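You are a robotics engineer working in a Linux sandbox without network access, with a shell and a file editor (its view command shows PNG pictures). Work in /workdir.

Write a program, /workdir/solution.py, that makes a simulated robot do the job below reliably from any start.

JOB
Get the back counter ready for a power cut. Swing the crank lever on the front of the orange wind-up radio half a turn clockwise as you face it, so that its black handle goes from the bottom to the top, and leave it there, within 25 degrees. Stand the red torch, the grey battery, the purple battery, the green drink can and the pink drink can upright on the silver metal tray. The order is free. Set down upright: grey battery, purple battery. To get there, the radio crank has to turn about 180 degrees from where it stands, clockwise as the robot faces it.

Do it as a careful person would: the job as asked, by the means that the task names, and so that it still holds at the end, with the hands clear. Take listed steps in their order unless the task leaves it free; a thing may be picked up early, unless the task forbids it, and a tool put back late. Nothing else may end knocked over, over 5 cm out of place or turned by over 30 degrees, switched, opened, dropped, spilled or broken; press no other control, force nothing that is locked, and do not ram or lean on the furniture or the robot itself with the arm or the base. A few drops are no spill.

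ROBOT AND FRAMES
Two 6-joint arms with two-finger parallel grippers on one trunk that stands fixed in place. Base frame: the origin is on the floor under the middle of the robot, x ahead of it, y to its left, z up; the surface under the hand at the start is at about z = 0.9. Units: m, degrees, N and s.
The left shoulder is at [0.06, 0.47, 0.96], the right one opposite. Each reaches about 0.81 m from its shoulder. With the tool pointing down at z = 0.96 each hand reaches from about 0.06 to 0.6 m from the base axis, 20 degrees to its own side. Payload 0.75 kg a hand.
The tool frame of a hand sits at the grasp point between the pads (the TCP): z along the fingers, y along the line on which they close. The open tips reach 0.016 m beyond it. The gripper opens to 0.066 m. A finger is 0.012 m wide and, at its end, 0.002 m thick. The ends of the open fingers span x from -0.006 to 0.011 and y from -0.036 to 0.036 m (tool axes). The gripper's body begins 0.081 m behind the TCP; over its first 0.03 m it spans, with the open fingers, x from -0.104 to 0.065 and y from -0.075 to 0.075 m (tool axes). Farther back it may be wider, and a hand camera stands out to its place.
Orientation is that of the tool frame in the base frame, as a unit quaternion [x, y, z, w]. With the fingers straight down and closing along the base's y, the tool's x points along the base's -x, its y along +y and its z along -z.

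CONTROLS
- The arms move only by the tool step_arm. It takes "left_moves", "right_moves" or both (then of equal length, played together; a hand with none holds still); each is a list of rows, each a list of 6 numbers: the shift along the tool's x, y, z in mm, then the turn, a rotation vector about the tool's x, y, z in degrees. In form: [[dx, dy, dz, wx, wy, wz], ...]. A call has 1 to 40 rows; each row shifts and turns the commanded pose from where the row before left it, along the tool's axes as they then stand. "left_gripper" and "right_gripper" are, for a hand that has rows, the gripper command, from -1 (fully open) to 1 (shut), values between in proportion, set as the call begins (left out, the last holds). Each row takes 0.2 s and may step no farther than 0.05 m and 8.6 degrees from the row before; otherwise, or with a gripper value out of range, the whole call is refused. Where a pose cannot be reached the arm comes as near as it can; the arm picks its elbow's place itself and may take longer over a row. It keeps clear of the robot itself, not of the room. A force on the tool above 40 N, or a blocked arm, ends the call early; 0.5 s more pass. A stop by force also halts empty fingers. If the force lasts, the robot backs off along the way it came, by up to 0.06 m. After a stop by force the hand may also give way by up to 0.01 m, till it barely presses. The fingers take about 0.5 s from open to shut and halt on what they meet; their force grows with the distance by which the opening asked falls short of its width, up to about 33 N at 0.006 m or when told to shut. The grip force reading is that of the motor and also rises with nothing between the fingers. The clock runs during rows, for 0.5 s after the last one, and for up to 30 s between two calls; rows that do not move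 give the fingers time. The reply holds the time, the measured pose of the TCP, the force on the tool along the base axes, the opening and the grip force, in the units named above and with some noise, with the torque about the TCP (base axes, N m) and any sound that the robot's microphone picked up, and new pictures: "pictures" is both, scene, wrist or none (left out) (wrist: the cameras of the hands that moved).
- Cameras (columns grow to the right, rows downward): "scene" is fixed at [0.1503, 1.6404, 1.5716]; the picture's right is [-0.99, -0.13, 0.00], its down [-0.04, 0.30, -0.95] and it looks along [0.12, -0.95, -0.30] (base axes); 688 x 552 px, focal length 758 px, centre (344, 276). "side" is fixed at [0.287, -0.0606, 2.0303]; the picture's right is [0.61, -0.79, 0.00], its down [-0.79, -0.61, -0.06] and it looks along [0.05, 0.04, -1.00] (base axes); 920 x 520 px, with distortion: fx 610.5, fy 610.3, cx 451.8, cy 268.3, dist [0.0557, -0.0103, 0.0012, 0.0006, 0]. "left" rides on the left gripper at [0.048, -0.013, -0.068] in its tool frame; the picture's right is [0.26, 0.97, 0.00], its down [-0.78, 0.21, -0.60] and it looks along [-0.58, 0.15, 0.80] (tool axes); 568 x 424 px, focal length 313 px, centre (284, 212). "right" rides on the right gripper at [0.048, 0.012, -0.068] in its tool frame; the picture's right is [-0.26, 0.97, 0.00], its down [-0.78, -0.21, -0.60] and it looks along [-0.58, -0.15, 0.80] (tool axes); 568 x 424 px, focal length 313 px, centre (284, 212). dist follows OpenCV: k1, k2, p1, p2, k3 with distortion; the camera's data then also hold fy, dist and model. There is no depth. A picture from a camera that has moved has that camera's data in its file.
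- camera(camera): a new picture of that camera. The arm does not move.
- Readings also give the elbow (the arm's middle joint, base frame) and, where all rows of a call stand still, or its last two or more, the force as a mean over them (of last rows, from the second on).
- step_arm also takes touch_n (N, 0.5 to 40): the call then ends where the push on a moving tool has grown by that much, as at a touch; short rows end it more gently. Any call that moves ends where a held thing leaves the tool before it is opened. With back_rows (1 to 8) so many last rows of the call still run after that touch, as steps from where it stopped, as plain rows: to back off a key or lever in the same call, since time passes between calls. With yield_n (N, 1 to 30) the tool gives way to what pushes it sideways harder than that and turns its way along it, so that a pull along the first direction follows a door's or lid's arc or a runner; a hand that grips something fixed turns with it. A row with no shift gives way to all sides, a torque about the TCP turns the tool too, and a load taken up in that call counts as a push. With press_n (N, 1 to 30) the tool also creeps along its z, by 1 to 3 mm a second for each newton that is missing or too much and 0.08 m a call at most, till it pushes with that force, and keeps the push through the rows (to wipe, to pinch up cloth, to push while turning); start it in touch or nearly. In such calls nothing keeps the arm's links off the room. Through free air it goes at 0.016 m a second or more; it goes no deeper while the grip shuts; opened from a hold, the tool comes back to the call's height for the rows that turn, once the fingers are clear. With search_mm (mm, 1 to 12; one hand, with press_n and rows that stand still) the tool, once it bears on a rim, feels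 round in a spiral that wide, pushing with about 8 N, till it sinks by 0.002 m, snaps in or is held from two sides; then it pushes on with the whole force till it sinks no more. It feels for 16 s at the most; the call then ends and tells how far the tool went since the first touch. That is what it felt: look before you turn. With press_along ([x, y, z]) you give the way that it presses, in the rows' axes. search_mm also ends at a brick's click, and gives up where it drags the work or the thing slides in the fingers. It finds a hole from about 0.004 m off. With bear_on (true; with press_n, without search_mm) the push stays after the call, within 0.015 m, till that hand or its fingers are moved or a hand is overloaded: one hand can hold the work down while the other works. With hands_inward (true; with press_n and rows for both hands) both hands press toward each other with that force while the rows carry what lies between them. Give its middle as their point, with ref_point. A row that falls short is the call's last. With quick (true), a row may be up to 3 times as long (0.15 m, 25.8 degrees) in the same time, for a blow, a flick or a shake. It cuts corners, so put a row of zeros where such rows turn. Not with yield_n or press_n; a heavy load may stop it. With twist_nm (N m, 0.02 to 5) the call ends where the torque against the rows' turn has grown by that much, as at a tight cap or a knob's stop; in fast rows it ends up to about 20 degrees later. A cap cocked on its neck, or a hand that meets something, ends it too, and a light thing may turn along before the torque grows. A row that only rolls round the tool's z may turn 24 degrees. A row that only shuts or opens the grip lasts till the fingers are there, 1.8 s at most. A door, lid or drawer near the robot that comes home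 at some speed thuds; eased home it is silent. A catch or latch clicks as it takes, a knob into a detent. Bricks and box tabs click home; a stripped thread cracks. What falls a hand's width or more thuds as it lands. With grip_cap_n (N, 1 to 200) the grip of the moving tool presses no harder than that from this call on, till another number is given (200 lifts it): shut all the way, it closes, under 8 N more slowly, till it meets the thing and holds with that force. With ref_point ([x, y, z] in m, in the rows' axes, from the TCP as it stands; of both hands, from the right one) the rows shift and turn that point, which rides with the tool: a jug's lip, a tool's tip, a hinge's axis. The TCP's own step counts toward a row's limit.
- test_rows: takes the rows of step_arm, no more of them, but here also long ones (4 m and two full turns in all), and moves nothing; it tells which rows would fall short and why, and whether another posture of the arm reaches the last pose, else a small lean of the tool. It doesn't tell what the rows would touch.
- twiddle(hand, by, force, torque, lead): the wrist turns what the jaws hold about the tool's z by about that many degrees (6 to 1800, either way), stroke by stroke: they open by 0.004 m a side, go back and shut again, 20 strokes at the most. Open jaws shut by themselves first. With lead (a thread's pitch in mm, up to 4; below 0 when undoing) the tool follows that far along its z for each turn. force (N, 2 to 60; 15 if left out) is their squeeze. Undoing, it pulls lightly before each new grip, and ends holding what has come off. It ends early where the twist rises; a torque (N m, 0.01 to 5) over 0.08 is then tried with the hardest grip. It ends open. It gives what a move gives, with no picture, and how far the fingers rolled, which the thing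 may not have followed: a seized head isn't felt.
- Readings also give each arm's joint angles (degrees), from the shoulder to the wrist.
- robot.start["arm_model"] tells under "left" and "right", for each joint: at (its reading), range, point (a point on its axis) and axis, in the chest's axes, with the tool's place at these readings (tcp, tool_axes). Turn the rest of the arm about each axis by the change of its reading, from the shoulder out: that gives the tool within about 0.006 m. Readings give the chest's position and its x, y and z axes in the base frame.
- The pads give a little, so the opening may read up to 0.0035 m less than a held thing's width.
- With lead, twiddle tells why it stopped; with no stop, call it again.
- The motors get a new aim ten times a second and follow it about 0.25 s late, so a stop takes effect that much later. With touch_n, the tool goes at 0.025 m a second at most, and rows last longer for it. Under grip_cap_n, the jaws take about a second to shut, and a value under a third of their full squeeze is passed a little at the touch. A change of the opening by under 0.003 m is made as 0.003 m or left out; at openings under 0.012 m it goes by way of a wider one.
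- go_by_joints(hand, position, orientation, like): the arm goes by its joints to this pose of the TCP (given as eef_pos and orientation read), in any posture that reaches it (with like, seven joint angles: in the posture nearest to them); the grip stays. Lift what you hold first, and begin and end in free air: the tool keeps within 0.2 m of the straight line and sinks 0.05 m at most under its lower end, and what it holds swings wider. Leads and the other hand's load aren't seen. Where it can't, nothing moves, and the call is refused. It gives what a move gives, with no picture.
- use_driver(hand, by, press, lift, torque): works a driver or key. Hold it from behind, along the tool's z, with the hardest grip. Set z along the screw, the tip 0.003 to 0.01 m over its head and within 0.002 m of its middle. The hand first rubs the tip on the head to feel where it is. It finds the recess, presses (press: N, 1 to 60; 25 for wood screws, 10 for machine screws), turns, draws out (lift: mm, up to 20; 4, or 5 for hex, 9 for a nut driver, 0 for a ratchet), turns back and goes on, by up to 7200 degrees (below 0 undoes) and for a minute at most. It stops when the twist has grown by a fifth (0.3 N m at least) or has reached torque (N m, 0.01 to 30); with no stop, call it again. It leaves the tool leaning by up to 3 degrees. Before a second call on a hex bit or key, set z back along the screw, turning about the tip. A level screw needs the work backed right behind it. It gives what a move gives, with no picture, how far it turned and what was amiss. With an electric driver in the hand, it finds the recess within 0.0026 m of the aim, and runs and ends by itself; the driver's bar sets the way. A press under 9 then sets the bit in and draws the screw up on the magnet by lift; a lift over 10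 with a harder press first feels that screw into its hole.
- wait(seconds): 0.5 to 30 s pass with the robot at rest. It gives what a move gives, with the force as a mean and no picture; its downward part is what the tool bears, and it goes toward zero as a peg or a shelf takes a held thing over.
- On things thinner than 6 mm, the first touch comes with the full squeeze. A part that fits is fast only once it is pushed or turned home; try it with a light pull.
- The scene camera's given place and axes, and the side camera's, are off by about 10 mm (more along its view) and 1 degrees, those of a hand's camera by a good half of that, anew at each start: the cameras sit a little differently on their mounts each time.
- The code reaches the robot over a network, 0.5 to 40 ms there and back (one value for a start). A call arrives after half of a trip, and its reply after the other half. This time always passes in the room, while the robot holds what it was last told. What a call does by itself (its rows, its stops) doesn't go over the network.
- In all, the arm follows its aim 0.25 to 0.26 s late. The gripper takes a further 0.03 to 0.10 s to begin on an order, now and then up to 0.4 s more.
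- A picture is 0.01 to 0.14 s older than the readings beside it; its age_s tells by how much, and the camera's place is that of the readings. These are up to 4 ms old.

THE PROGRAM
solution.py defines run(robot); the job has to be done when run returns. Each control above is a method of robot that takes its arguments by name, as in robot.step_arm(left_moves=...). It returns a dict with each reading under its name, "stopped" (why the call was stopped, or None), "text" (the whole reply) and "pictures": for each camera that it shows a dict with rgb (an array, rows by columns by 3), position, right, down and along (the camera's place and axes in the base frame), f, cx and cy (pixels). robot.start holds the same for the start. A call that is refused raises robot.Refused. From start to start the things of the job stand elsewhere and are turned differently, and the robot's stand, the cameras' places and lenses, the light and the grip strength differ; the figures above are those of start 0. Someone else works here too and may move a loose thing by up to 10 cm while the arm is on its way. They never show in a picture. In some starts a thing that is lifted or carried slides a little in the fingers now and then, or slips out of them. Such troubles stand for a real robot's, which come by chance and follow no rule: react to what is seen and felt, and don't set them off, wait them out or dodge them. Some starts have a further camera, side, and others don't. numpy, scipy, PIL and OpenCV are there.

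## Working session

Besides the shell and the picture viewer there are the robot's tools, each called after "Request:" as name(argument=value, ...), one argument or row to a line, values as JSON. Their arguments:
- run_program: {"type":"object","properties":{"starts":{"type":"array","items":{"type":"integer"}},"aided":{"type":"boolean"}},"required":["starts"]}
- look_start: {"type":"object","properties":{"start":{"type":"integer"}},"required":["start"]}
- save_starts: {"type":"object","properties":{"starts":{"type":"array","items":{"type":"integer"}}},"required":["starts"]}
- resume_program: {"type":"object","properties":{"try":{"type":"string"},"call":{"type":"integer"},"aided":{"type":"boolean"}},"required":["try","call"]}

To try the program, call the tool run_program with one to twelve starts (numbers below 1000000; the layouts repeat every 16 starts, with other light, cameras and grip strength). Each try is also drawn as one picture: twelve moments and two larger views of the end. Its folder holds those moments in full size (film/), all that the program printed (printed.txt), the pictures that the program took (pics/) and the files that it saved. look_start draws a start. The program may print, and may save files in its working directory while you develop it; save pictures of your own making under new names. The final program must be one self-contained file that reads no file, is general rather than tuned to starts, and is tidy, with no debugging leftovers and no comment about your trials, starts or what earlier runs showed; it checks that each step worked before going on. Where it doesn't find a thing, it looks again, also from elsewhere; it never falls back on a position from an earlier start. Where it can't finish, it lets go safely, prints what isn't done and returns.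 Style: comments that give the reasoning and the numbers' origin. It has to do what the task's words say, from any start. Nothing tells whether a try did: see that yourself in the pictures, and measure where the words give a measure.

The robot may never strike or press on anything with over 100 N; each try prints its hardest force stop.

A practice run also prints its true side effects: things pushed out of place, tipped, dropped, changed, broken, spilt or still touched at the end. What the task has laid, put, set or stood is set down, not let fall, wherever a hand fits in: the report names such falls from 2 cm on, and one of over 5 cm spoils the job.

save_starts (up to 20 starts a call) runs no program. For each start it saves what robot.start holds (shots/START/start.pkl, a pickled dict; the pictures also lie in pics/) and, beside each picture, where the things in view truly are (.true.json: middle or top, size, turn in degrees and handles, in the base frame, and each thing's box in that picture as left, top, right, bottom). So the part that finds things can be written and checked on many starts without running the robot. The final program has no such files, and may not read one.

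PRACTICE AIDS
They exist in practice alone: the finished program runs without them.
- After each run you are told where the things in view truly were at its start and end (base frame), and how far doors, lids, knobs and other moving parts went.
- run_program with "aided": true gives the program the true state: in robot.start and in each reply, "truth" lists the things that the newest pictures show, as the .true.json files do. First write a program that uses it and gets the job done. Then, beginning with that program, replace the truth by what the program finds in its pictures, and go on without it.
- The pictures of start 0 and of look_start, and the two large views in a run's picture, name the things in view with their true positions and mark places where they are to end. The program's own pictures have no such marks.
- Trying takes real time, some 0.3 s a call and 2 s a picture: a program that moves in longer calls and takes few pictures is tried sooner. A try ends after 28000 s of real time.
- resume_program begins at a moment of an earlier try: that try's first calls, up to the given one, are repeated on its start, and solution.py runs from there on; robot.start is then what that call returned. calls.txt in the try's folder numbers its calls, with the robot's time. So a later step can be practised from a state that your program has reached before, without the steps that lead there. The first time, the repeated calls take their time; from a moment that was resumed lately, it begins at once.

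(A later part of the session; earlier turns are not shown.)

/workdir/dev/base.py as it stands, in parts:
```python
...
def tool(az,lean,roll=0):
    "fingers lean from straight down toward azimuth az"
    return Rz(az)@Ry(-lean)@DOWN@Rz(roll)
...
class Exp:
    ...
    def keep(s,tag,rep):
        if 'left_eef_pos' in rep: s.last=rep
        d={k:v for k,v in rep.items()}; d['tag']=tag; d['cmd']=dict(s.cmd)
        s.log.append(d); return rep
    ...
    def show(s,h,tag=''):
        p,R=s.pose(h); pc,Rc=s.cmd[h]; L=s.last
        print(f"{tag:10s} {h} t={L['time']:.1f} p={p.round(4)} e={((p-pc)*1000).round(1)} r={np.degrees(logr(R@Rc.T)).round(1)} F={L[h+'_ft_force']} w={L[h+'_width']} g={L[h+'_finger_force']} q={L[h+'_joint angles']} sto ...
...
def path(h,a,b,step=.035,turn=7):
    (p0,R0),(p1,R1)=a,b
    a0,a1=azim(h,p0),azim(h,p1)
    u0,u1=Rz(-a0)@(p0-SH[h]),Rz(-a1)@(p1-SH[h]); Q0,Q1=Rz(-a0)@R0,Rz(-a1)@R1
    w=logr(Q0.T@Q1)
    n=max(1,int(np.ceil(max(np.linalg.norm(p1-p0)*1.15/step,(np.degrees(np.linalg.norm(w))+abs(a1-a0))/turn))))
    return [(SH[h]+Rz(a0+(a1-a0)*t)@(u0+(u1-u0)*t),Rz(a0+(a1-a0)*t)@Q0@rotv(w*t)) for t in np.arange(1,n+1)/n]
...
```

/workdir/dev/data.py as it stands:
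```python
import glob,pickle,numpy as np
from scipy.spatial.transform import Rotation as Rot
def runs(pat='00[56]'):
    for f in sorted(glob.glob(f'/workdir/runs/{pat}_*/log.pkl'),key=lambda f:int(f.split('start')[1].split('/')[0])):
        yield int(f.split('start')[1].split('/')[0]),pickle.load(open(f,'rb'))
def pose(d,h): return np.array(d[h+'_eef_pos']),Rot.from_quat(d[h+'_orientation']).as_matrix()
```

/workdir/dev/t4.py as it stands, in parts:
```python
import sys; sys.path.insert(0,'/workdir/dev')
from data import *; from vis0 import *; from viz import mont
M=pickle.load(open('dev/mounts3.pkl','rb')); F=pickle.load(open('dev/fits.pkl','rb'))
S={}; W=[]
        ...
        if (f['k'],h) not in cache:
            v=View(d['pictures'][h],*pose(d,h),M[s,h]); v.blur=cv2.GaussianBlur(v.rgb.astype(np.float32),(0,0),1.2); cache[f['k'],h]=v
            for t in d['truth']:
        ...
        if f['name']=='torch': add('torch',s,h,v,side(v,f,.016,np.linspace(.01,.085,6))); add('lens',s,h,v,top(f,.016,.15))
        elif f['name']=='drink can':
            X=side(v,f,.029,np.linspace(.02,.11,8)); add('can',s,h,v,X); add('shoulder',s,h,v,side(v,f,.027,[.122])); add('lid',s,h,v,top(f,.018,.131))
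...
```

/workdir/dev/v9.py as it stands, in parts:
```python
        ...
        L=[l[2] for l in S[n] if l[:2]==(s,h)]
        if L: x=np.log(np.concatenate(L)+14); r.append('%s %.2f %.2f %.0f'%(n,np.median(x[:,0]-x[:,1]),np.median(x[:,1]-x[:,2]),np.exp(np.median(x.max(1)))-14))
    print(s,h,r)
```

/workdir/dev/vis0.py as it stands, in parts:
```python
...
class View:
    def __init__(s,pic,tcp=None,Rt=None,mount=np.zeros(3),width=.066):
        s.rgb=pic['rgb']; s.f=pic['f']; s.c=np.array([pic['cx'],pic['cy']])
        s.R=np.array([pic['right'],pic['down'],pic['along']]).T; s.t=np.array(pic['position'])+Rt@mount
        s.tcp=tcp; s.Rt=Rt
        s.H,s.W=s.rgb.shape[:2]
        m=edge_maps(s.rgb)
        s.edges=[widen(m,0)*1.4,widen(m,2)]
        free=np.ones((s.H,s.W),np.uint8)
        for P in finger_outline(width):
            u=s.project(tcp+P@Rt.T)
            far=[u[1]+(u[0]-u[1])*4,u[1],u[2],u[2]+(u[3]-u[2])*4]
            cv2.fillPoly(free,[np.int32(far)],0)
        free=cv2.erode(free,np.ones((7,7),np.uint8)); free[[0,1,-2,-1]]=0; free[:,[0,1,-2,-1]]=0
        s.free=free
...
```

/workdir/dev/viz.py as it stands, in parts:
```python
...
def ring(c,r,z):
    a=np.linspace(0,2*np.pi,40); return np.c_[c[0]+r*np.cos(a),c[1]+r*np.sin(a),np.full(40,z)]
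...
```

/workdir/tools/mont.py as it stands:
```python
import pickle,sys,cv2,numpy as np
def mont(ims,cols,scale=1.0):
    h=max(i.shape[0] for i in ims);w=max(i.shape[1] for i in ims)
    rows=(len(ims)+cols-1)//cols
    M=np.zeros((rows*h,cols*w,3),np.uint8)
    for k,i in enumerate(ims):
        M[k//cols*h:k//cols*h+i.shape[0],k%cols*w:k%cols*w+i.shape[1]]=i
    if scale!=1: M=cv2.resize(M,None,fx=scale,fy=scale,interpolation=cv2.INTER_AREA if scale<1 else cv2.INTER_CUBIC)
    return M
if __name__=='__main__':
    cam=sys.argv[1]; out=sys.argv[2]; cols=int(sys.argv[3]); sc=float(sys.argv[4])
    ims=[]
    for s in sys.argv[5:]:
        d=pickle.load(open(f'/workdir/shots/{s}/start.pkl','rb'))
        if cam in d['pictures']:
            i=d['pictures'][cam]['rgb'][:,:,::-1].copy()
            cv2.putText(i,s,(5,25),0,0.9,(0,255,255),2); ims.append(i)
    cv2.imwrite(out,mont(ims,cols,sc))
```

View /workdir/view/a.png

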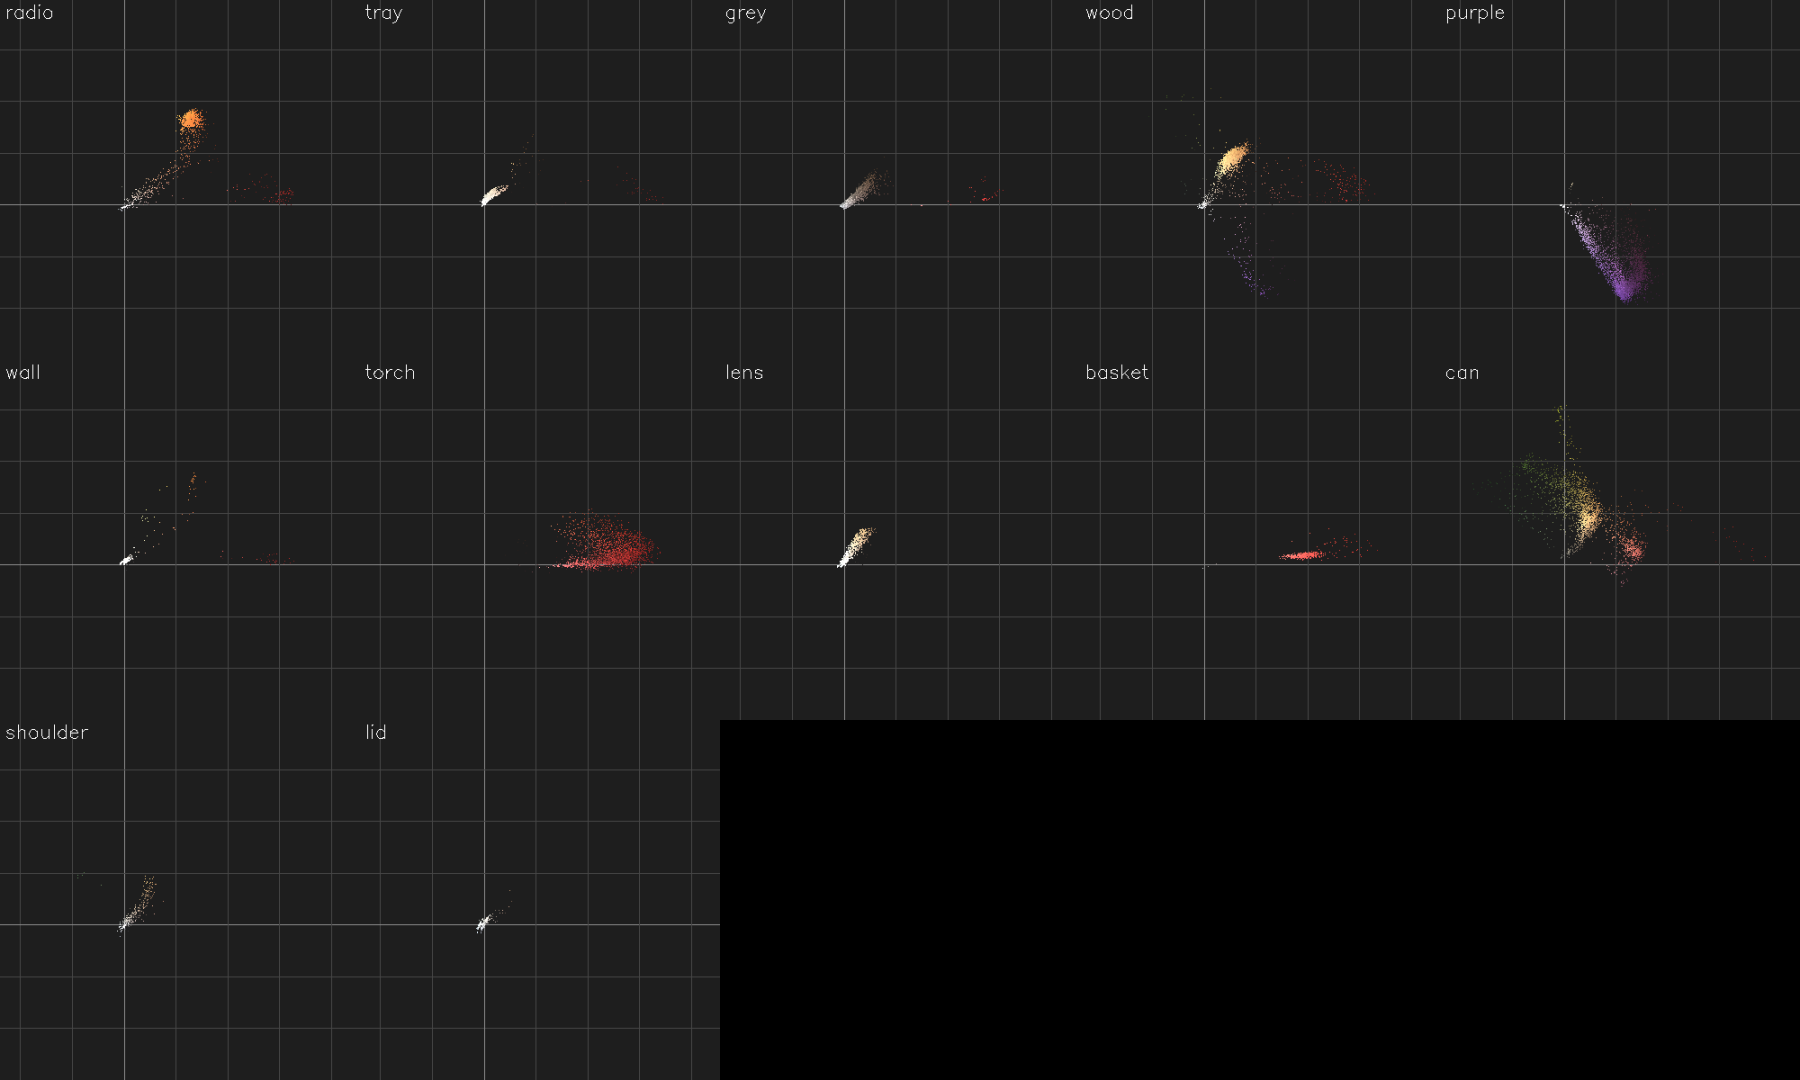

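```bash
cd /workdir && cat > src/10_geom.py <<'EOF'
import cv2
import numpy as np
from scipy.spatial.transform import Rotation

TOP = 0.9                       # height of the counter
UP = np.array([0.0, 0.0, 1.0])
HANDS = ("left", "right")
SHOULDER = {"left": np.array([0.06, 0.47, 0.96]), "right": np.array([0.06, -0.47, 0.96])}
INWARD = {"left": -1, "right": 1}   # sign of the azimuths that point toward the other arm
OPEN = 0.066                    # widest opening of a gripper
RNG = np.random.default_rng(0)


# ---------------------------------------------------------------- geometry

def unit(v):
    return v / (np.linalg.norm(v, axis=-1, keepdims=True) + 1e-12)


def turn(vector):
    """Rotation matrix of a rotation vector in radians."""
    return cv2.Rodrigues(np.asarray(vector, float).reshape(3))[0]


def turn_vector(matrix):
    return Rotation.from_matrix(matrix).as_rotvec()


def about_y(degrees):
    return turn([0, np.radians(degrees), 0])


def about_z(degrees):
    return turn([0, 0, np.radians(degrees)])


def tool_axes(azimuth, lean):
    """Fingers closing level and leaning from straight down toward an azimuth."""
    return about_z(azimuth) @ about_y(-lean) @ np.diag([-1.0, 1.0, -1.0])


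def heading(vector):
    return np.degrees(np.arctan2(vector[1], vector[0]))


def at_height(point, z):
    return np.array([point[0], point[1], z])


def level_distance(a, b):
    return float(np.hypot(a[0] - b[0], a[1] - b[1]))


def ramp(x, zero, one):
    return np.clip((x - zero) / (one - zero), 0, 1)


def maximise(score, start, spread, rounds, samples=192):
    """Cross-entropy search: (best value, best row) of a function that scores many rows at once."""
    mean, root = np.array(start, float), np.diag(spread)
    best = mean
    for _ in range(rounds):
        rows = mean + RNG.normal(size=(samples, len(mean))) @ root.T
        rows[0] = best
        values = score(rows)
        elite = rows[np.argsort(-values)[:samples // 8]]
        best, steps, mean = elite[0], elite - mean, elite.mean(0)
        root = np.linalg.cholesky(0.5 * steps.T @ steps / len(steps) + 0.25 * root @ root.T)
    return float(values.max()), best

EOF
cat > src/20_view.py <<'EOF'

# ---------------------------------------------------------------- pictures

DIRECTIONS = 12     # edge directions that are told apart


def log_colours(rgb, blur):
    """Log brightness, log red/green and log green/blue. The ratios hardly change with the light;
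    the 14 keeps the grain of dark pixels out of them."""
    x = np.log(cv2.GaussianBlur(rgb.astype(np.float32), (0, 0), blur) + 14)
    return x.mean(2), x[..., 0] - x[..., 1], x[..., 1] - x[..., 2]


def colour_maps(rgb):
    """How much each pixel is of each colour, 0 to 1. The limits lie between the ratios that the
    paints show: wood (0.3, 0.45), radio (0.63, 0.8), torch (1.25, 0.1), pink can (0.65, 0.15),
    purple cell (0.55, -0.7), bare metal and grey (0.05, 0.05)."""
    light, rg, gb = log_colours(rgb, 1.2)
    lit = ramp(light, 3.6, 4.0)
    return {
        "grey": ramp(np.hypot(rg - 0.04, 1.3 * (gb - 0.04)), 0.3, 0.17) * lit,
        "red": ramp(rg, 0.7, 0.9) * ramp(gb, 0.65, 0.45),
        "pink": ramp(rg, 0.38, 0.5) * ramp(rg, 1.0, 0.85) * ramp(rg - gb, 0.03, 0.2) * ramp(gb, -0.3, -0.15),
        "green": ramp(0.35 * gb - rg, 0.0, 0.15) * ramp(gb, 0.1, 0.25),
        "purple": ramp(gb, -0.05, -0.3) * ramp(rg, 0.0, 0.15),
        "orange": ramp(rg, 0.42, 0.52) * ramp(gb, 0.52, 0.66),
        "blue": ramp(rg, -0.1, -0.25) * ramp(gb, -0.15, -0.3),
        "black": ramp(light, 4.4, 4.0) * ramp(np.hypot(rg, gb), 0.55, 0.35),
    }


def edge_maps(rgb):
    """One map for each direction, near 1 on the ridge of an edge that runs that way."""
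    light, rg, gb = log_colours(rgb, 0.9)
    layers = np.dstack([light, 1.5 * cv2.GaussianBlur(np.dstack([rg, gb]), (0, 0), 0.9)])
    gx = cv2.Sobel(layers, cv2.CV_32F, 1, 0, scale=1 / 8)
    gy = cv2.Sobel(layers, cv2.CV_32F, 0, 1, scale=1 / 8)
    xx, yy, xy = (gx * gx).sum(2), (gy * gy).sum(2), (gx * gy).sum(2)
    energy = xx + yy + 1e-9
    # A slope of 3 % a pixel counts half: more than the wood's grain, less than any outline.
    ridge = (energy / cv2.dilate(energy, np.ones((3, 3), np.uint8))) ** 2 * energy / (energy + 0.03 ** 2)
    angles = np.arange(DIRECTIONS, dtype=np.float32) * np.float32(2 * np.pi / DIRECTIONS)
    return [ridge * np.clip(((xx - yy) * np.cos(a) + 2 * xy * np.sin(a)) / energy, 0, 1) ** 4 for a in angles]


def finger_outlines(width):
    """Corners of each finger as its hand's camera sees it (tool frame): the outer edge, the tip
    and the inner edge. Triangulated from pictures at several openings."""
    corners = np.array([[0.0147, 0.0206, -0.0285], [0.0055, 0.0015, 0.016],
                        [-0.0043, 0.0, 0.016], [-0.0195, 0.004, -0.0285]]) + [0, width / 2, 0]
    return corners, corners * [1, -1, 1]


class View:
    """A picture of a hand's camera, made ready for matching models against it."""

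    def __init__(self, picture, pose, width, mount):
        self.rgb, self.focal = picture["rgb"], picture["f"]
        self.centre = np.array([picture["cx"], picture["cy"]])
        self.axes = np.array([picture["right"], picture["down"], picture["along"]]).T
        self.tcp, self.tool = pose
        self.eye = np.array(picture["position"]) + self.tool @ mount
        self.colours = colour_maps(self.rgb)
        self.edges = {}
        free = np.zeros(self.rgb.shape[:2], np.uint8)
        free[1:-1, 1:-1] = 1
        for corners in finger_outlines(width):
            a, b, c, d = self.project(self.tcp + corners @ self.tool.T)
            cv2.fillPoly(free, [np.int32([b + 6 * (a - b), b, c, c + 6 * (d - c)])], 0)
        self.free = cv2.erode(free, np.ones((7, 7), np.uint8))

    def project(self, points):
        local = (points - self.eye) @ self.axes
        return local[..., :2] / np.maximum(local[..., 2:], 0.002) * self.focal + self.centre

    def index(self, pixels):
        rows, columns = self.free.shape
        return (np.clip(pixels[..., 1], 0, rows - 1).astype(int),
                np.clip(pixels[..., 0], 0, columns - 1).astype(int))

    def edges_at(self, shrink, wide):
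        """Edge maps of the picture made 2**shrink times smaller, with narrow or wide ridges."""
        if (shrink, wide) not in self.edges:
            maps = edge_maps(cv2.resize(self.rgb, None, fx=0.5 ** shrink, fy=0.5 ** shrink,
                                        interpolation=cv2.INTER_AREA))
            disc = cv2.getStructuringElement(cv2.MORPH_ELLIPSE, (5, 5))
            self.edges[shrink, False] = np.array([1.4 * cv2.GaussianBlur(m, (0, 0), 0.7) for m in maps])
            self.edges[shrink, True] = np.array([cv2.GaussianBlur(cv2.dilate(m, disc), (0, 0), 1.6) for m in maps])
        return self.edges[shrink, wide]

    def edge_match(self, points, tangents, weights, shrink, wide):
        """(share of an outline that lies on edges, share of it that is in sight)."""
        pixels = self.project(points)
        along = self.project(points + 0.01 * tangents) - pixels
        weights = weights * np.sqrt(np.hypot(along[..., 0], along[..., 1]))
        direction = np.round(np.arctan2(along[..., 0], -along[..., 1]) * DIRECTIONS / np.pi).astype(int)
        i, j = self.index(pixels)
        seen = weights * self.free[i, j] / (weights.sum(-1, keepdims=True) + 1e-9)
        found = self.edges_at(shrink, wide)[direction % DIRECTIONS, i >> shrink, j >> shrink]
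        return (seen * found).sum(-1), seen.sum(-1)

    def colour_match(self, colour, points, weights=1.0):
        """(share of the points that show a colour, share of them that is in sight)."""
        i, j = self.index(self.project(points))
        weights = np.broadcast_to(weights, i.shape)
        seen = weights * self.free[i, j] / (weights.sum(-1, keepdims=True) + 1e-9)
        return (seen * self.colours[colour][i, j]).sum(-1), seen.sum(-1)


def fit_mount(pictures, pose):
    """How far the camera sits from its given place (tool frame), told by where the black fingers
    show. Several pictures are merged, so that the ground behind the fingers is bright all round."""
    merged = dict(pictures[-1], rgb=np.percentile([p["rgb"] for p in pictures], 75, axis=0))
    view = View(merged, pose, OPEN, np.zeros(3))
    dark = (1 / (1 + (merged["rgb"].max(2) / 100) ** 6)).astype(np.float32)
    points, normals = [], []
    for side, (a, b, c, d) in zip((-1, 1), finger_outlines(OPEN)):
        for start, end, count in ((b + 0.6 * (a - b), b, 20), (b, c, 10), (c, c + 0.8 * (d - c), 20)):
            line = view.tcp + np.linspace(start, end, count) @ view.tool.T
            du, dv = unit(view.project(line[-1]) - view.project(line[0]))
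            points += list(line)
            normals += [[side * dv, -side * du]] * count
    points, normals, mount = np.array(points), np.array(normals), np.zeros(3)
    for blur, spread in ((12, 0.006), (4, 0.002), (1.5, 0.0006)):
        soft = cv2.GaussianBlur(dark, (0, 0), blur)

        def contrast(mounts):
            pixels = view.project(points - (mounts @ view.tool.T)[:, None])
            return (soft[view.index(pixels - blur * normals)] - soft[view.index(pixels + blur * normals)]).mean(1)

        quality, mount = maximise(contrast, mount, [spread] * 3, 8)
    return quality, mount

EOF
cat > src/30_solids.py <<'EOF'

# ---------------------------------------------------------------- the things that stand

class Solid:
    """A shape that is round about an axis.

    sides: (radius, height, radius, height) of each stretch of its profile.
    rings: (radius, height, face, weight) of each circle that shows as an edge; face is 1 or -1
           where it bounds an end face, whose far half shows from that end as well.
    head:  (radius, height) of a wide part that can hide the rest.
    """

    def __init__(self, sides, rings, head=None):
        self.sides, self.head = np.array(sides), head
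        self.radius, self.height = self.sides[:, [0, 2]].max(), max(ring[1] for ring in rings)
        samples = []
        for r0, z0, r1, z1 in sides:
            count = max(2, round((z1 - z0) / 0.006))
            samples += [(r0 + (r1 - r0) * t, z0 + (z1 - z0) * t, (r1 - r0) / (z1 - z0), (z1 - z0) / count)
                        for t in (np.arange(count) + 0.5) / count]
        self.profile = np.array(samples).T
        self.rings = np.array([(*ring, a) for ring in rings for a in (np.arange(24) + 0.5) * np.pi / 12]).T

    def frame(self, eye, foot, axis):
        """Axes with z along the shape and x toward the camera, and the camera's x and z in them."""
        level = ((eye - foot) * axis).sum(-1, keepdims=True)
        toward = eye - foot - level * axis
        away = np.linalg.norm(toward, axis=-1, keepdims=True) + 1e-9
        return np.stack([toward / away, np.cross(axis, toward / away), axis], -2), away, level

    def in_sight(self, local, away, level):
        if self.head is None:
            return 1.0
        x, y, z = np.moveaxis(local, -1, 0)
        t = (self.head[1] - z) / (level - z + 1e-9)
        return ~((t > 0.002) & (t < 1) & (np.hypot(x + (away - x) * t, y * (1 - t)) < self.head[0]))

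    def outline(self, eye, foot, axis):
        """Points, tangents and weights of the edges that show, for many poses at once."""
        axes, away, level = self.frame(eye, foot, axis)
        r, z, slope, step = self.profile
        cos = np.clip((r + slope * (level - z)) / away, -1, 1)     # where the line of sight grazes it
        sin, one = np.sqrt(1 - cos * cos), np.ones_like(cos)
        points = [np.stack([r * cos, s * r * sin, z * one], -1) for s in (1, -1)]
        tangents = [np.stack([slope * cos, s * slope * sin, one], -1) * step[:, None] for s in (1, -1)]
        weights = [sin > 0.2] * 2
        r, z, face, weight, a = self.rings
        each = np.ones_like(away)[..., None]
        points.append(np.stack([r * np.cos(a), r * np.sin(a), z], -1) * each)
        tangents.append(np.stack([-r * np.sin(a), r * np.cos(a), 0 * a], -1) * each * np.pi / 12)
        weights.append(weight * ((np.cos(a) * away > r) | (face * (level - z) > 0)))
        points, tangents, weights = (np.concatenate(x, 1) for x in (points, tangents, weights))
        return foot[:, None] + points @ axes, tangents @ axes, weights * self.in_sight(points, away, level)

    def band(self, eye, foot, axis, low, high):
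        """Points on the surface between two heights and points just beside it, each with weights."""
        axes, away, level = self.frame(eye, foot, axis)
        z = np.linspace(low, high, max(2, round((high - low) / 0.015)))
        r = np.interp(z, self.profile[1], self.profile[0])
        graze = np.arccos(np.clip(r / away, 0, 1))
        for grow, shares in ((0.0, (-0.6, -0.3, 0.0, 0.3, 0.6)), (0.005, (-1, 1))):
            local = np.concatenate([np.stack([(r + grow) * np.cos(s * graze), (r + grow) * np.sin(s * graze),
                                              z + 0 * graze], -1) for s in shares], 1)
            yield foot[:, None] + local @ axes, self.in_sight(local, away, level)


CAN = Solid([(0.029, 0.008, 0.029, 0.118), (0.029, 0.118, 0.0243, 0.131)],
            [(0.029, 0.008, -1, 0.7), (0.029, 0.118, 0, 0.7), (0.0243, 0.134, 1, 1.0)])
TORCH = Solid([(0.018, 0.0, 0.018, 0.012), (0.0163, 0.012, 0.0163, 0.07), (0.0158, 0.07, 0.0158, 0.107),
               (0.0158, 0.107, 0.0255, 0.128), (0.0255, 0.128, 0.0267, 0.15)],
              [(0.018, 0.0, -1, 1.0), (0.0267, 0.138, 0, 1.0), (0.0267, 0.15, 1, 0.7)], head=(0.0267, 0.138))
CELL = Solid([(0.0165, 0.0, 0.0165, 0.0585)], [(0.0165, 0.0, -1, 1.0), (0.0165, 0.0585, 1, 1.0)])

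EOF
cat > dev/t5.py <<'EOF'
import sys; sys.path.insert(0,'/workdir/dev')
from data import *
for f in('10_geom','20_view','30_solids'): exec(open(f'/workdir/src/{f}.py').read())
M=pickle.load(open('dev/mounts3.pkl','rb')); F=pickle.load(open('dev/fits.pkl','rb'))
name=sys.argv[1]
def poses(v,shape,Q):
    mid=np.c_[Q[:,:2],np.full(len(Q),TOP+shape.height/2)]
    mid=v.eye+(mid-v.eye)*np.exp(Q[:,2:3])
    axis=np.c_[Q[:,3:5],np.sqrt(np.maximum(1-(Q[:,3:5]**2).sum(1),.01))]
    foot=mid-axis*shape.height/2
    w=np.cross(axis,UP); d=foot-v.tcp
    return foot,axis,foot+np.cross(w,d)+.5*np.cross(w,np.cross(w,d))
def sc(v,shape,Q,shrink,wide,k=.002):
    foot,axis,true=poses(v,shape,Q)
    e,seen=v.edge_match(*shape.outline(v.eye,foot,axis),shrink,wide)
    return e+.25*(1-seen)-k*((Q[:,3:5]**2).sum(1)/.05**2+((true[:,2]-TOP)/.007)**2)
if name=='torch':
    P=dict(rt=.018,zt=.012,rb=.0163,rn=.0158,z1=.107,z2=.128,rh=.0255,z3=.138,rz=.0267)
    def mk(p): return Solid([(p['rt'],0,p['rt'],p['zt']),(p['rb'],p['zt'],p['rb'],.07),(p['rn'],.07,p['rn'],p['z1']),(p['rn'],p['z1'],p['rh'],p['z2']),(p['rh'],p['z2'],p['rh'],p['z3']),(p['rz'],p['z3'],p['rz'],.15)],[(p['rt'],0,-1,1),(p['rz'],p['z3'],0,1),(p['rz'],.15,1,.7)],head=(p['rz'],p['z3']))
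elif name=='drink can':
    P=dict(z0=.008,z1=.118,zl=.118,rl=.029,r2=.0243,z2=.131,rt=.0243,rb=.029)
    def mk(p): return Solid([(p['rb'],p['z0'],p['rb'],p['z1']),(p['rb'],p['z1'],p['r2'],p['z2'])],[(p['rb'],p['z0'],-1,.7),(p['rl'],p['zl'],0,.7),(p['rt'],.134,1,1)])
else:
    P=dict(h=.0585,z0=0.,rt=.0165)
    def mk(p): return Solid([(.0165,p['z0'],.0165,p['h'])],[(.0165,p['z0'],-1,1),(p['rt'],p['h'],1,1)])
V=[]
for s,log in runs():
    for f in F:
        if f['s']==s and f['name']==name and f['dist']<.27 and f['val']>.5 and len(V)<28:
            d=log[f['k']]; h=f['h']; v=View(d['pictures'][h],pose(d,h),.066,M[s,h]); v.colours=None
            _,x=maximise(lambda Q:sc(v,mk(P),Q,0,True),f['x'],[.002,.002,.03,.03,.03],8); v.edges.pop((0,True))
            V.append([v,x])
def total(p,keep=False):
    sh=mk(p); t=[]
    for e in V:
        val,x=maximise(lambda Q:sc(e[0],sh,Q,0,False),e[1],np.array([.0003,.0003,.005,.005,.005])*(3 if keep else 1),9 if keep else 4,96); t.append(val)
        if keep: e[1]=x
    return np.mean(t)
for it in range(3):
    print(len(V),total(P,True),{k:round(v,4) for k,v in P.items()},flush=True)
    for k in P:
        st=(.0004 if k[0]=='r' else .001)*(1 if it<2 else .6); D=np.arange(-2,3)*st
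        r=np.array([total({**P,k:P[k]+d}) for d in D]); a,b,_=np.polyfit(D,r,2)
        P[k]+=float(np.clip(-b/(2*a),D[0],D[-1]) if a<0 else D[r.argmax()])
print(total(P,True),{k:round(v,4) for k,v in P.items()})
EOF
(python dev/t5.py torch > /tmp/a.txt &  python dev/t5.py 'drink can' > /tmp/b.txt; wait; python dev/t5.py 'torch battery'); cat /tmp/a.txt /tmp/b.txt
```

```text
28 0.729065620012652 {'h': 0.0585, 'z0': 0.0, 'rt': 0.0165}
28 0.7293966542928045 {'h': 0.0585, 'z0': -0.0, 'rt': 0.0164}
28 0.7296701361636221 {'h': 0.0585, 'z0': -0.0, 'rt': 0.0164}
0.729017185591104 {'h': 0.0585, 'z0': 0.0001, 'rt': 0.0164}
24 0.5474243045631931 {'rt': 0.018, 'zt': 0.012, 'rb': 0.0163, 'rn': 0.0158, 'z1': 0.107, 'z2': 0.128, 'rh': 0.0255, 'z3': 0.138, 'rz': 0.0267}
24 0.6226108103311333 {'rt': 0.0176, 'zt': 0.0137, 'rb': 0.0165, 'rn': 0.0156, 'z1': 0.105, 'z2': 0.126, 'rh': 0.026, 'z3': 0.1385, 'rz': 0.0268}
24 0.6302653581380457 {'rt': 0.0177, 'zt': 0.014, 'rb': 0.0166, 'rn': 0.0156, 'z1': 0.1038, 'z2': 0.126, 'rh': 0.0258, 'z3': 0.1386, 'rz': 0.0268}
0.633981010440309 {'rt': 0.0177, 'zt': 0.0141, 'rb': 0.0166, 'rn': 0.0154, 'z1': 0.1038, 'z2': 0.1259, 'rh': 0.0258, 'z3': 0.1387, 'rz': 0.0268}
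28 0.5408847143675188 {'z0': 0.008, 'z1': 0.118, 'zl': 0.118, 'rl': 0.029, 'r2': 0.0243, 'z2': 0.131, 'rt': 0.0243, 'rb': 0.029}
28 0.5457069195065734 {'z0': 0.0084, 'z1': 0.1184, 'zl': 0.1177, 'rl': 0.0289, 'r2': 0.0246, 'z2': 0.1297, 'rt': 0.0241, 'rb': 0.0291}
28 0.549729060587765 {'z0': 0.0085, 'z1': 0.1187, 'zl': 0.1174, 'rl': 0.0286, 'r2': 0.0249, 'z2': 0.1289, 'rt': 0.024, 'rb': 0.0291}
0.5507376337410872 {'z0': 0.0086, 'z1': 0.1187, 'zl': 0.1175, 'rl': 0.0287, 'r2': 0.025, 'z2': 0.1282, 'rt': 0.024, 'rb': 0.0291}
```

```bash
cd /workdir && python - <<'EOF'
s=open('src/30_solids.py').read()
i=s.index('CAN = Solid')
s=s[:i]+'''# Profiles as measured in close pictures.
CAN = Solid([(0.029, 0.0085, 0.029, 0.1187), (0.029, 0.1187, 0.025, 0.128)],
            [(0.029, 0.0085, -1, 0.7), (0.0287, 0.1175, 0, 0.7), (0.024, 0.134, 1, 1.0)])
TORCH = Solid([(0.0177, 0.0, 0.0177, 0.014), (0.0166, 0.014, 0.0166, 0.07), (0.0155, 0.07, 0.0155, 0.104),
               (0.0155, 0.104, 0.0258, 0.126), (0.0258, 0.126, 0.0258, 0.1386), (0.0268, 0.1386, 0.0268, 0.15)],
              [(0.0177, 0.0, -1, 1.0), (0.0268, 0.1386, 0, 1.0), (0.0268, 0.15, 1, 0.7)], head=(0.0268, 0.1386))
CELL = Solid([(0.0165, 0.0, 0.0165, 0.0585)], [(0.0165, 0.0, -1, 1.0), (0.0165, 0.0585, 1, 1.0)])

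# Each thing's shape, and its colours as (colour, from height, to height, weight). The cans'
# labels are partly cream and mirror the wood, so their own colour weighs more where it shows.
LOOKS = {
    "red torch": (TORCH, [("red", 0.005, 0.132, 0.75), ("black", 0.141, 0.148, 0.25)]),
    "grey battery": (CELL, [("grey", 0.006, 0.055, 1.0)]),
    "purple battery": (CELL, [("purple", 0.006, 0.055, 1.0)]),
    "green can": (CAN, [("green", 0.012, 0.114, 1.0), ("pink", 0.012, 0.114, -0.7), ("grey", 0.122, 0.132, 0.5)]),
    "pink can": (CAN, [("pink", 0.012, 0.114, 0.8), ("green", 0.012, 0.114, -0.7), ("grey", 0.122, 0.132, 0.5)]),
}
TILT_ERROR = 0.04       # radians by which a hand's camera usually differs from its reading
COUNTER_GRID = np.mgrid[0.2:0.9:0.006, -0.9:0.9:0.006].reshape(2, -1).T


def colour_score(view, name, foot, axis):
    """High where a thing in this pose shows its colours and what lies beside it doesn't."""
    solid, bands = LOOKS[name]
    total = 0.0
    for colour, low, high, weight in bands:
        inside, beside = solid.band(view.eye, foot, axis, low, high)
        found, seen = view.colour_match(colour, *inside)
        total = total + weight * found / np.maximum(seen, 0.6)
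        if weight > 0:
            found, seen = view.colour_match(colour, *beside)
            total = total - 0.6 * weight * found / np.maximum(seen, 0.3)
    return total


def peaks(rows, values, apart, count):
    """The best rows whose first two columns lie apart from each other."""
    chosen, values = [], values.copy()
    while len(chosen) < count and len(values) and values.max() > 0.08:
        chosen.append(rows[values.argmax()])
        values[np.linalg.norm(rows[:, :2] - chosen[-1][:2], axis=1) < apart] = -1
    return chosen


class Sighting:
    """Where one picture shows a thing.

    foot, axis:  its pose as the hand's readings would have it; the fingers go by this.
    place:       its middle on the counter, with the camera's tilt taken out.
    error:       how far that may be off.
    """

    def __init__(self, view, name, foot, axis, place):
        solid = LOOKS[name][0]
        self.name, self.foot, self.axis, self.place = name, foot, axis, place
        middle = foot + axis * solid.height / 2
        self.range = np.linalg.norm(middle - view.eye)
        self.error = 0.003 + TILT_ERROR * np.linalg.norm(middle - view.tcp)
        points, tangents, weights = solid.outline(view.eye, foot[None], axis[None])
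        edges, seen = view.edge_match(points, tangents, weights, shrink_for(view, solid, middle, 110), False)
        self.seen = float(seen[0])
        self.edges = float(edges[0]) / max(self.seen, 0.6)
        self.colour = float(colour_score(view, name, foot[None], axis[None])[0])
        self.score = self.edges + 0.5 * self.colour
        self.hull = cv2.convexHull(np.float32(np.clip(view.project(points[0]), -2000, 2000)))

    def overlap(self, other):
        """The share of this one's patch in the picture that the other's covers."""
        return cv2.intersectConvexConvex(self.hull, other.hull)[0] / (cv2.contourArea(self.hull) + 1e-6)


def shrink_for(view, solid, middle, pixels):
    """How often to halve the picture till the thing is no wider than so many pixels."""
    width = 2 * solid.radius * view.focal / np.linalg.norm(middle - view.eye)
    return int(np.clip(np.ceil(np.log2(width / pixels)), 0, 2))


def fit_standing(view, name, seed, trust=None):
    """Fit an upright thing near a seed. The rows are x and y, a stretch along the line of sight
    and two tilts, which stand for the error in the camera's reading."""
    solid = LOOKS[name][0]

    def poses(rows):
        middle = np.c_[rows[:, :2], np.full(len(rows), TOP + solid.height / 2)]
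        middle = view.eye + (middle - view.eye) * np.exp(rows[:, 2:3])
        axis = unit(np.c_[rows[:, 3:], np.ones(len(rows))])
        foot = middle - axis * solid.height / 2
        return foot, axis, foot + np.cross(np.cross(axis, UP), foot - view.tcp)

    def score(rows, pixels, wide):
        foot, axis, place = poses(rows)
        shrink = shrink_for(view, solid, at_height(seed, TOP + solid.height / 2), pixels)
        edges, seen = view.edge_match(*solid.outline(view.eye, foot, axis), shrink, wide)
        odd = (rows[:, 3:] ** 2).sum(1) / TILT_ERROR ** 2 + ((place[:, 2] - TOP) / 0.007) ** 2
        if trust:
            odd += ((place[:, :2] - seed[:2]) ** 2).sum(1) / trust ** 2
        return edges + 0.3 * (1 - seen) + 0.3 * colour_score(view, name, foot, axis) - PRIOR * odd

    step = solid.radius / 4
    _, row = maximise(lambda rows: score(rows, 60, True), [*seed[:2], 0, 0, 0], [step, step, 0.05, 0.04, 0.04], 6)
    _, row = maximise(lambda rows: score(rows, 110, False), row, [step / 4, step / 4, 0.02, 0.02, 0.02], 8)
    return Sighting(view, name, *(x[0] for x in poses(row[None])))


def standing_seeds(view, name):
    """Places on the counter where the colours suggest the thing."""
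    solid, bands = LOOKS[name]
    feet = np.c_[COUNTER_GRID, np.full(len(COUNTER_GRID), TOP)]
    feet = feet[np.linalg.norm(feet - view.eye, axis=1) < 0.8]
    colour = "grey" if solid is CAN else bands[0][0]
    heights = np.array([0.92, 0.96, 1.0] if solid is CAN else [0.25, 0.5, 0.75]) * solid.height
    feet = feet[view.colour_match(colour, feet[:, None] + heights[:, None] * UP)[0] > 0.25]
    if not len(feet):
        return []
    values = colour_score(view, name, feet, np.tile(UP, (len(feet), 1)))
    return peaks(feet, values, 1.5 * solid.radius, 4)

PRIOR = 0.004
'''
open('src/30_solids.py','w').write(s)
EOF
cat > dev/lib.py <<'EOF'
import sys,glob; sys.path.insert(0,'/workdir/dev')
from data import *
from viz import mont
for f in sorted(glob.glob('/workdir/src/[1-4]*.py')): exec(compile(open(f).read(),f,'exec'))
MO=pickle.load(open('/workdir/dev/mounts3.pkl','rb'))
np.set_printoptions(precision=3,suppress=True,linewidth=200)
def line(im,v,a,b,col): cv2.line(im,tuple(np.int32(np.clip(v.project(a),-3000,3000)*16-8)),tuple(np.int32(np.clip(v.project(b),-3000,3000)*16-8)),col,1,cv2.LINE_AA,4)
def draw_pts(im,v,X,T,w,col=(0,255,0)):
    for x,t,k in zip(X[0],T[0],np.broadcast_to(w,X.shape[:2])[0]):
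        if k>0: line(im,v,x-t*.3,x+t*.3,col)
def draw(im,v,g,col=(0,255,0)):
    draw_pts(im,v,*LOOKS[g.name][0].outline(v.eye,g.foot[None],g.axis[None]),col)
    cv2.putText(im,'%s %.2f %.2f'%(g.name[:2]+g.name[-3],g.edges,g.colour),tuple(np.int32(np.clip(v.project(g.foot),12,400+0*v.centre))),0,.45,(255,255,0),1)
TN={'red torch':'torch','grey battery':'torch battery','purple battery':'torch battery','green can':'drink can','pink can':'drink can'}
EOF
cat > dev/t6.py <<'EOF'
from lib import *
import time
par=int(sys.argv[1]); out=[]
for n,(s,log) in enumerate(runs()):
    if n%2!=par: continue
    t0=time.time()
    for k,d in enumerate(log):
      for h in HANDS:
        if h not in d['pictures']: continue
        v=View(d['pictures'][h],pose(d,h),.066,MO[s,h])
        G=[fit_standing(v,name,seed) for name in LOOKS for seed in standing_seeds(v,name)]
        vis=[]
        for t in d['truth']:
            if t['name'] in TN.values():
                sh=[LOOKS[n][0] for n in TN if TN[n]==t['name']][0]; foot=at_height(t['centre'],TOP)
                vis.append((t['name'],foot,float(v.edge_match(*sh.outline(v.eye,foot[None],UP[None]),0,True)[1][0]),np.linalg.norm(foot-v.eye)))
        out.append(dict(s=s,k=k,h=h,tag=d['tag'],G=G,vis=vis,tcp=v.tcp))
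    print(s,time.time()-t0,flush=True)
for o in out: o['G']=[g.__dict__ for g in o['G']]
pickle.dump(out,open(f'/workdir/dev/det{par}.pkl','wb'))
EOF
export OMP_NUM_THREADS=1 OPENBLAS_NUM_THREADS=1; python dev/t6.py 0 & python dev/t6.py 1; wait
```

```text
1 24.693206310272217
2 29.783381938934326
3 31.131791830062866
5 27.60787796974182
6 28.310762643814087
7 29.643445253372192
8 23.419467449188232
9 22.142182111740112
10 22.781328678131104
11 25.48586654663086
12 24.51547384262085
13 23.41675615310669
14 23.006391048431396
15 20.036463737487793
16 23.470508575439453
20 26.23254632949829
```

```bash
cd /workdir && cat > dev/t7.py <<'EOF'
from lib import *
O=pickle.load(open('dev/det0.pkl','rb'))+pickle.load(open('dev/det1.pkl','rb'))
def mk(d): g=Sighting.__new__(Sighting); g.__dict__.update(d); return g
st={n:([],[]) for n in LOOKS}; miss=[]; fp=[]; E={}
for o in O:
    G=sorted(map(mk,o['G']),key=lambda g:-g.score); keep=[]
    for g in G:
        if g.seen<.5 or any(g.overlap(k)>.55 or level_distance(g.place,k.place)<.03 for k in keep if k.score>.6): continue
        keep.append(g)
    used=set()
    for g in keep:
        c=[(level_distance(g.place,f),i) for i,(n,f,_,_) in enumerate(o['vis']) if n==TN[g.name] and i not in used]
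        good=bool(c) and min(c)[0]<.015+.07*g.range
        st[g.name][good].append(g.score)
        if good:
            used.add(min(c)[1]); f=o['vis'][min(c)[1]][1]; Q=about_z(-heading(o['tcp']-SHOULDER[o['h']]))
            if g.score>.65: E.setdefault((TN[g.name],int(np.searchsorted([.15,.22,.35,.6],g.range))),[]).append(np.r_[Q@(g.place-f),Q@(g.foot-f)])
        elif g.score>.65: fp.append((o['s'],o['k'],o['h'],g.name,round(g.edges,2),round(g.colour,2),round(g.seen,2),round(g.range,2),g.place))
    for i,(n,f,seen,dist) in enumerate(o['vis']):
        if i not in used and seen>.75 and dist<.6: miss.append((o['s'],o['k'],o['h'],o['tag'],n,round(seen,2),round(dist,2)))
for n,(a,b) in st.items(): print(n,'false',len(a),np.percentile(a,[50,90,99,100]) if a else '','true',len(b),np.percentile(b,[0,2,10,50,90]))
print(len(fp),'FP'); [print(x) for x in fp[:40]]
print(len(miss),'miss'); [print(x) for x in miss[:40]]
for k in sorted(E):
    e=np.array(E[k])*1000; print(k,len(e),e.mean(0).round(1),e.std(0).round(1))
EOF
python dev/t7.py
```

```text
Traceback (most recent call last):
  File "/workdir/dev/t7.py", line 14, in <module>
    st[g.name][good].append(g.score)
    ~~~~~~~~~~^^^^^^
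TypeError: tuple indices must be integers or slices, not numpy.bool
```

```bash
cd /workdir && sed -i 's/st\[g.name\]\[good\]/st[g.name][int(good)]/' dev/t7.py && python dev/t7.py
```

```text
red torch false 208 [0.395 0.553 0.839 1.083] true 120 [0.274 0.594 0.991 1.096 1.203]
grey battery false 594 [0.633 0.869 1.065 1.143] true 121 [0.357 0.514 0.886 1.114 1.251]
purple battery false 99 [0.364 0.577 0.99  1.156] true 152 [0.29  0.419 0.914 1.158 1.29 ]
green can false 829 [0.37  0.538 0.745 1.116] true 102 [0.527 0.618 0.729 0.905 1.169]
pink can false 820 [0.362 0.532 0.721 0.913] true 111 [0.304 0.535 0.718 0.895 1.04 ]
339 FP
(1, 0, 'left', 'grey battery', 0.29, 0.78, 1.0, np.float64(0.34), array([0.584, 0.435, 0.896]))
(1, 0, 'right', 'grey battery', 0.55, 1.0, 0.66, np.float64(0.64), array([ 0.829, -0.069,  0.907]))
(1, 0, 'right', 'grey battery', 0.35, 1.0, 0.68, np.float64(0.25), array([ 0.296, -0.234,  0.903]))
(1, 1, 'left', 'grey battery', 0.39, 0.95, 1.0, np.float64(0.61), array([0.599, 0.393, 0.895]))
(1, 2, 'left', 'green can', 0.39, 1.1, 0.66, np.float64(0.49), array([0.439, 0.162, 0.9  ]))
(1, 2, 'left', 'grey battery', 0.35, 0.88, 1.0, np.float64(0.58), array([0.604, 0.413, 0.887]))
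(1, 3, 'left', 'grey battery', 0.42, 0.93, 1.0, np.float64(0.55), array([0.591, 0.452, 0.891]))
(1, 4, 'right', 'pink can', 0.36, 0.84, 1.0, np.float64(0.8), array([0.659, 0.138, 0.894]))
(1, 4, 'right', 'grey battery', 0.37, 0.7, 1.0, np.float64(0.76), array([ 0.748, -0.109,  0.9  ]))
(1, 4, 'right', 'green can', 0.28, 0.85, 0.69, np.float64(0.47), array([ 0.199, -0.055,  0.905]))
(1, 7, 'right', 'grey battery', 0.31, 1.0, 0.59, np.float64(0.57), array([ 0.877, -0.262,  0.901]))
(1, 8, 'right', 'grey battery', 0.51, 1.0, 1.0, np.float64(0.45), array([ 0.914, -0.122,  0.898]))
(1, 8, 'right', 'grey battery', 0.42, 0.76, 0.87, np.float64(0.42), array([ 0.836, -0.017,  0.895]))
(1, 8, 'right', 'green can', 0.49, 0.5, 0.7, np.float64(0.4), array([ 0.873, -0.265,  0.901]))
(1, 9, 'right', 'grey battery', 0.43, 0.73, 1.0, np.float64(0.34), array([ 0.867, -0.134,  0.904]))
(1, 12, 'right', 'grey battery', 0.43, 0.7, 1.0, np.float64(0.67), array([ 0.702, -0.123,  0.905]))
(1, 14, 'right', 'grey battery', 0.56, 0.85, 0.58, np.float64(0.69), array([ 0.769, -0.045,  0.901]))
(1, 20, 'right', 'grey battery', 0.37, 0.7, 1.0, np.float64(0.55), array([ 0.747, -0.08 ,  0.905]))
(1, 23, 'left', 'grey battery', 0.28, 0.8, 1.0, np.float64(0.62), array([ 0.827, -0.121,  0.9  ]))
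(1, 25, 'left', 'grey battery', 0.29, 0.8, 1.0, np.float64(0.56), array([ 0.857, -0.141,  0.902]))
(1, 26, 'left', 'grey battery', 0.25, 0.96, 0.59, np.float64(0.78), array([ 0.955, -0.425,  0.899]))
(1, 28, 'left', 'grey battery', 0.33, 0.72, 1.0, np.float64(0.8), array([ 0.834, -0.109,  0.9  ]))
(3, 0, 'left', 'grey battery', 0.33, 0.7, 1.0, np.float64(0.68), array([0.839, 0.212, 0.899]))
(3, 0, 'right', 'grey battery', 0.43, 0.76, 0.55, np.float64(0.64), array([0.828, 0.009, 0.903]))
(3, 1, 'left', 'grey battery', 0.34, 0.7, 1.0, np.float64(0.72), array([0.706, 0.132, 0.9  ]))
(3, 2, 'left', 'grey battery', 0.33, 0.7, 1.0, np.float64(0.7), array([0.69 , 0.128, 0.904]))
(3, 2, 'left', 'grey battery', 0.32, 0.7, 1.0, np.float64(0.58), array([0.587, 0.214, 0.913]))
(3, 5, 'right', 'red torch', 0.3, 0.72, 0.65, np.float64(0.54), array([ 0.611, -0.432,  0.9  ]))
(3, 7, 'left', 'grey battery', 0.38, 0.76, 1.0, np.float64(0.44), array([0.688, 0.164, 0.904]))
(3, 8, 'left', 'grey battery', 0.46, 0.97, 1.0, np.float64(0.46), array([0.873, 0.044, 0.893]))
(3, 8, 'left', 'grey battery', 0.4, 0.76, 0.6, np.float64(0.4), array([0.823, 0.199, 0.901]))
(3, 8, 'left', 'grey battery', 0.33, 0.76, 0.7, np.float64(0.4), array([0.811, 0.249, 0.906]))
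(3, 8, 'left', 'green can', 0.41, 0.5, 0.71, np.float64(0.32), array([ 0.706, -0.013,  0.901]))
(3, 9, 'left', 'grey battery', 0.48, 0.86, 1.0, np.float64(0.32), array([0.811, 0.068, 0.91 ]))
(3, 9, 'left', 'grey battery', 0.4, 0.85, 0.92, np.float64(0.35), array([ 0.796, -0.043,  0.914]))
(3, 9, 'left', 'green can', 0.44, 0.5, 0.64, np.float64(0.26), array([ 0.712, -0.015,  0.903]))
(3, 12, 'right', 'red torch', 0.33, 0.66, 0.59, np.float64(0.31), array([ 0.446, -0.44 ,  0.9  ]))
(3, 22, 'right', 'grey battery', 0.35, 0.73, 1.0, np.float64(0.65), array([0.6  , 0.09 , 0.903]))
(3, 27, 'left', 'grey battery', 0.29, 0.76, 1.0, np.float64(0.64), array([0.761, 0.1  , 0.897]))
(3, 29, 'left', 'grey battery', 0.27, 0.79, 0.8, np.float64(0.74), array([ 0.873, -0.084,  0.903]))
35 miss
(1, 12, 'right', 'high_torch', 'torch battery', 1.0, np.float64(0.46))
(1, 14, 'right', 'near_torch', 'torch battery', 1.0, np.float64(0.34))
(1, 14, 'right', 'near_torch', 'torch battery', 1.0, np.float64(0.4))
(1, 15, 'right', 'near_torch', 'torch battery', 1.0, np.float64(0.29))
(1, 15, 'right', 'near_torch', 'torch battery', 1.0, np.float64(0.35))
(1, 30, 'left', 'near_drink can', 'drink can', 1.0, np.float64(0.4))
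(1, 31, 'left', 'near_drink can', 'drink can', 1.0, np.float64(0.34))
(8, 11, 'right', 'high_torch', 'torch battery', 1.0, np.float64(0.46))
(8, 13, 'right', 'near_torch', 'torch battery', 1.0, np.float64(0.37))
(8, 14, 'right', 'near_torch', 'torch battery', 1.0, np.float64(0.32))
(10, 28, 'left', 'near_drink can', 'drink can', 1.0, np.float64(0.32))
(16, 0, 'right', 'start', 'torch battery', 1.0, np.float64(0.4))
(16, 29, 'left', 'near_drink can', 'drink can', 0.8, np.float64(0.19))
(5, 1, 'left', 'survey', 'drink can', 0.75, np.float64(0.55))
(5, 4, 'right', 'survey', 'torch battery', 1.0, np.float64(0.56))
(5, 15, 'right', 'high_torch', 'torch battery', 1.0, np.float64(0.57))
(5, 17, 'right', 'near_torch', 'torch battery', 1.0, np.float64(0.3))
(5, 17, 'right', 'near_torch', 'torch battery', 1.0, np.float64(0.46))
(5, 18, 'right', 'near_torch', 'torch battery', 1.0, np.float64(0.23))
(5, 18, 'right', 'near_torch', 'torch battery', 1.0, np.float64(0.4))
(5, 27, 'left', 'near_drink can', 'drink can', 0.84, np.float64(0.25))
(7, 4, 'right', 'survey', 'torch', 1.0, np.float64(0.54))
(7, 14, 'right', 'near_torch battery', 'torch battery', 0.76, np.float64(0.37))
(7, 32, 'left', 'high_drink can', 'drink can', 1.0, np.float64(0.36))
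(9, 25, 'left', 'near_drink can', 'drink can', 1.0, np.float64(0.34))
(9, 26, 'left', 'near_drink can', 'drink can', 1.0, np.float64(0.28))
(11, 14, 'right', 'near_torch battery', 'torch battery', 1.0, np.float64(0.3))
(13, 4, 'right', 'survey', 'torch', 1.0, np.float64(0.59))
(13, 17, 'right', 'high_torch', 'torch battery', 1.0, np.float64(0.43))
(13, 19, 'right', 'near_torch', 'torch battery', 1.0, np.float64(0.3))
(13, 20, 'right', 'near_torch', 'torch battery', 1.0, np.float64(0.24))
(13, 22, 'right', 'high_torch battery', 'torch battery', 1.0, np.float64(0.37))
(15, 4, 'right', 'survey', 'torch battery', 1.0, np.float64(0.57))
(15, 12, 'right', 'high_torch battery', 'torch battery', 1.0, np.float64(0.37))
(15, 21, 'right', 'near_torch', 'torch battery', 1.0, np.float64(0.35))
('drink can', 0) 14 [ 3.7  1.2  0.4  7.1 -0.7  1.9] [2.8 2.9 3.9 4.  4.4 4.1]
('drink can', 1) 37 [ 7.  -0.3 -2.9  9.8  0.6 -1.1] [6.3 5.7 4.  7.1 6.2 4.7]
('drink can', 2) 59 [ 5.2 -0.1 -8.3 11.4  1.5 -3.6] [ 9.6  7.9  5.8  9.9 10.2  6.5]
('drink can', 3) 86 [-0.2 -1.9 -8.4  6.9  0.8 -4.4] [14.9 12.2  8.3 13.1 12.7  9. ]
('drink can', 4) 8 [ 30.9   1.2  -2.1  19.8  -1.3 -18.2] [26.  29.   6.5 27.1 27.4 14.5]
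('torch', 0) 16 [ 5.1  0.7  1.7  7.7 -0.2  3.1] [2.2 5.  3.1 4.5 3.9 3.1]
('torch', 1) 16 [6.1 0.9 1.9 5.5 0.2 1.9] [2.2 5.1 2.9 4.2 4.1 4.4]
('torch', 2) 41 [ 7.9  0.1 -1.3  6.  -0.9 -3.1] [ 5.9  7.   3.1  7.  10.   3.9]
('torch', 3) 41 [ 14.8  -2.2  -4.    6.4  -1.8 -10.4] [14.4 11.5  4.8 13.  11.9  8. ]
('torch', 4) 3 [33.9  0.9  0.6 26.1 -3.2 -8.9] [14.3  3.6  5.5 15.   7.6 10.6]
('torch battery', 0) 12 [ 2.9  0.3  0.8  4.2 -0.1  1.7] [1.4 4.7 2.7 1.7 2.6 3.7]
('torch battery', 1) 23 [ 2.7  1.5 -0.6  5.1  0.5  1.8] [2.8 5.5 2.5 3.7 2.4 5. ]
('torch battery', 2) 63 [ 2.3  1.9 -2.2  5.6  0.2  0.8] [7.6 6.7 4.1 7.  8.1 5.7]
('torch battery', 3) 137 [ 6.4 -2.3 -7.1  9.3 -2.4 -4. ] [15.3 11.2  5.2 13.4 13.5  8.7]
('torch battery', 4) 26 [ 24.1  -5.8  -7.8  16.3  -4.  -20.7] [21.4 26.2  4.  19.1 24.4 10.2]
```

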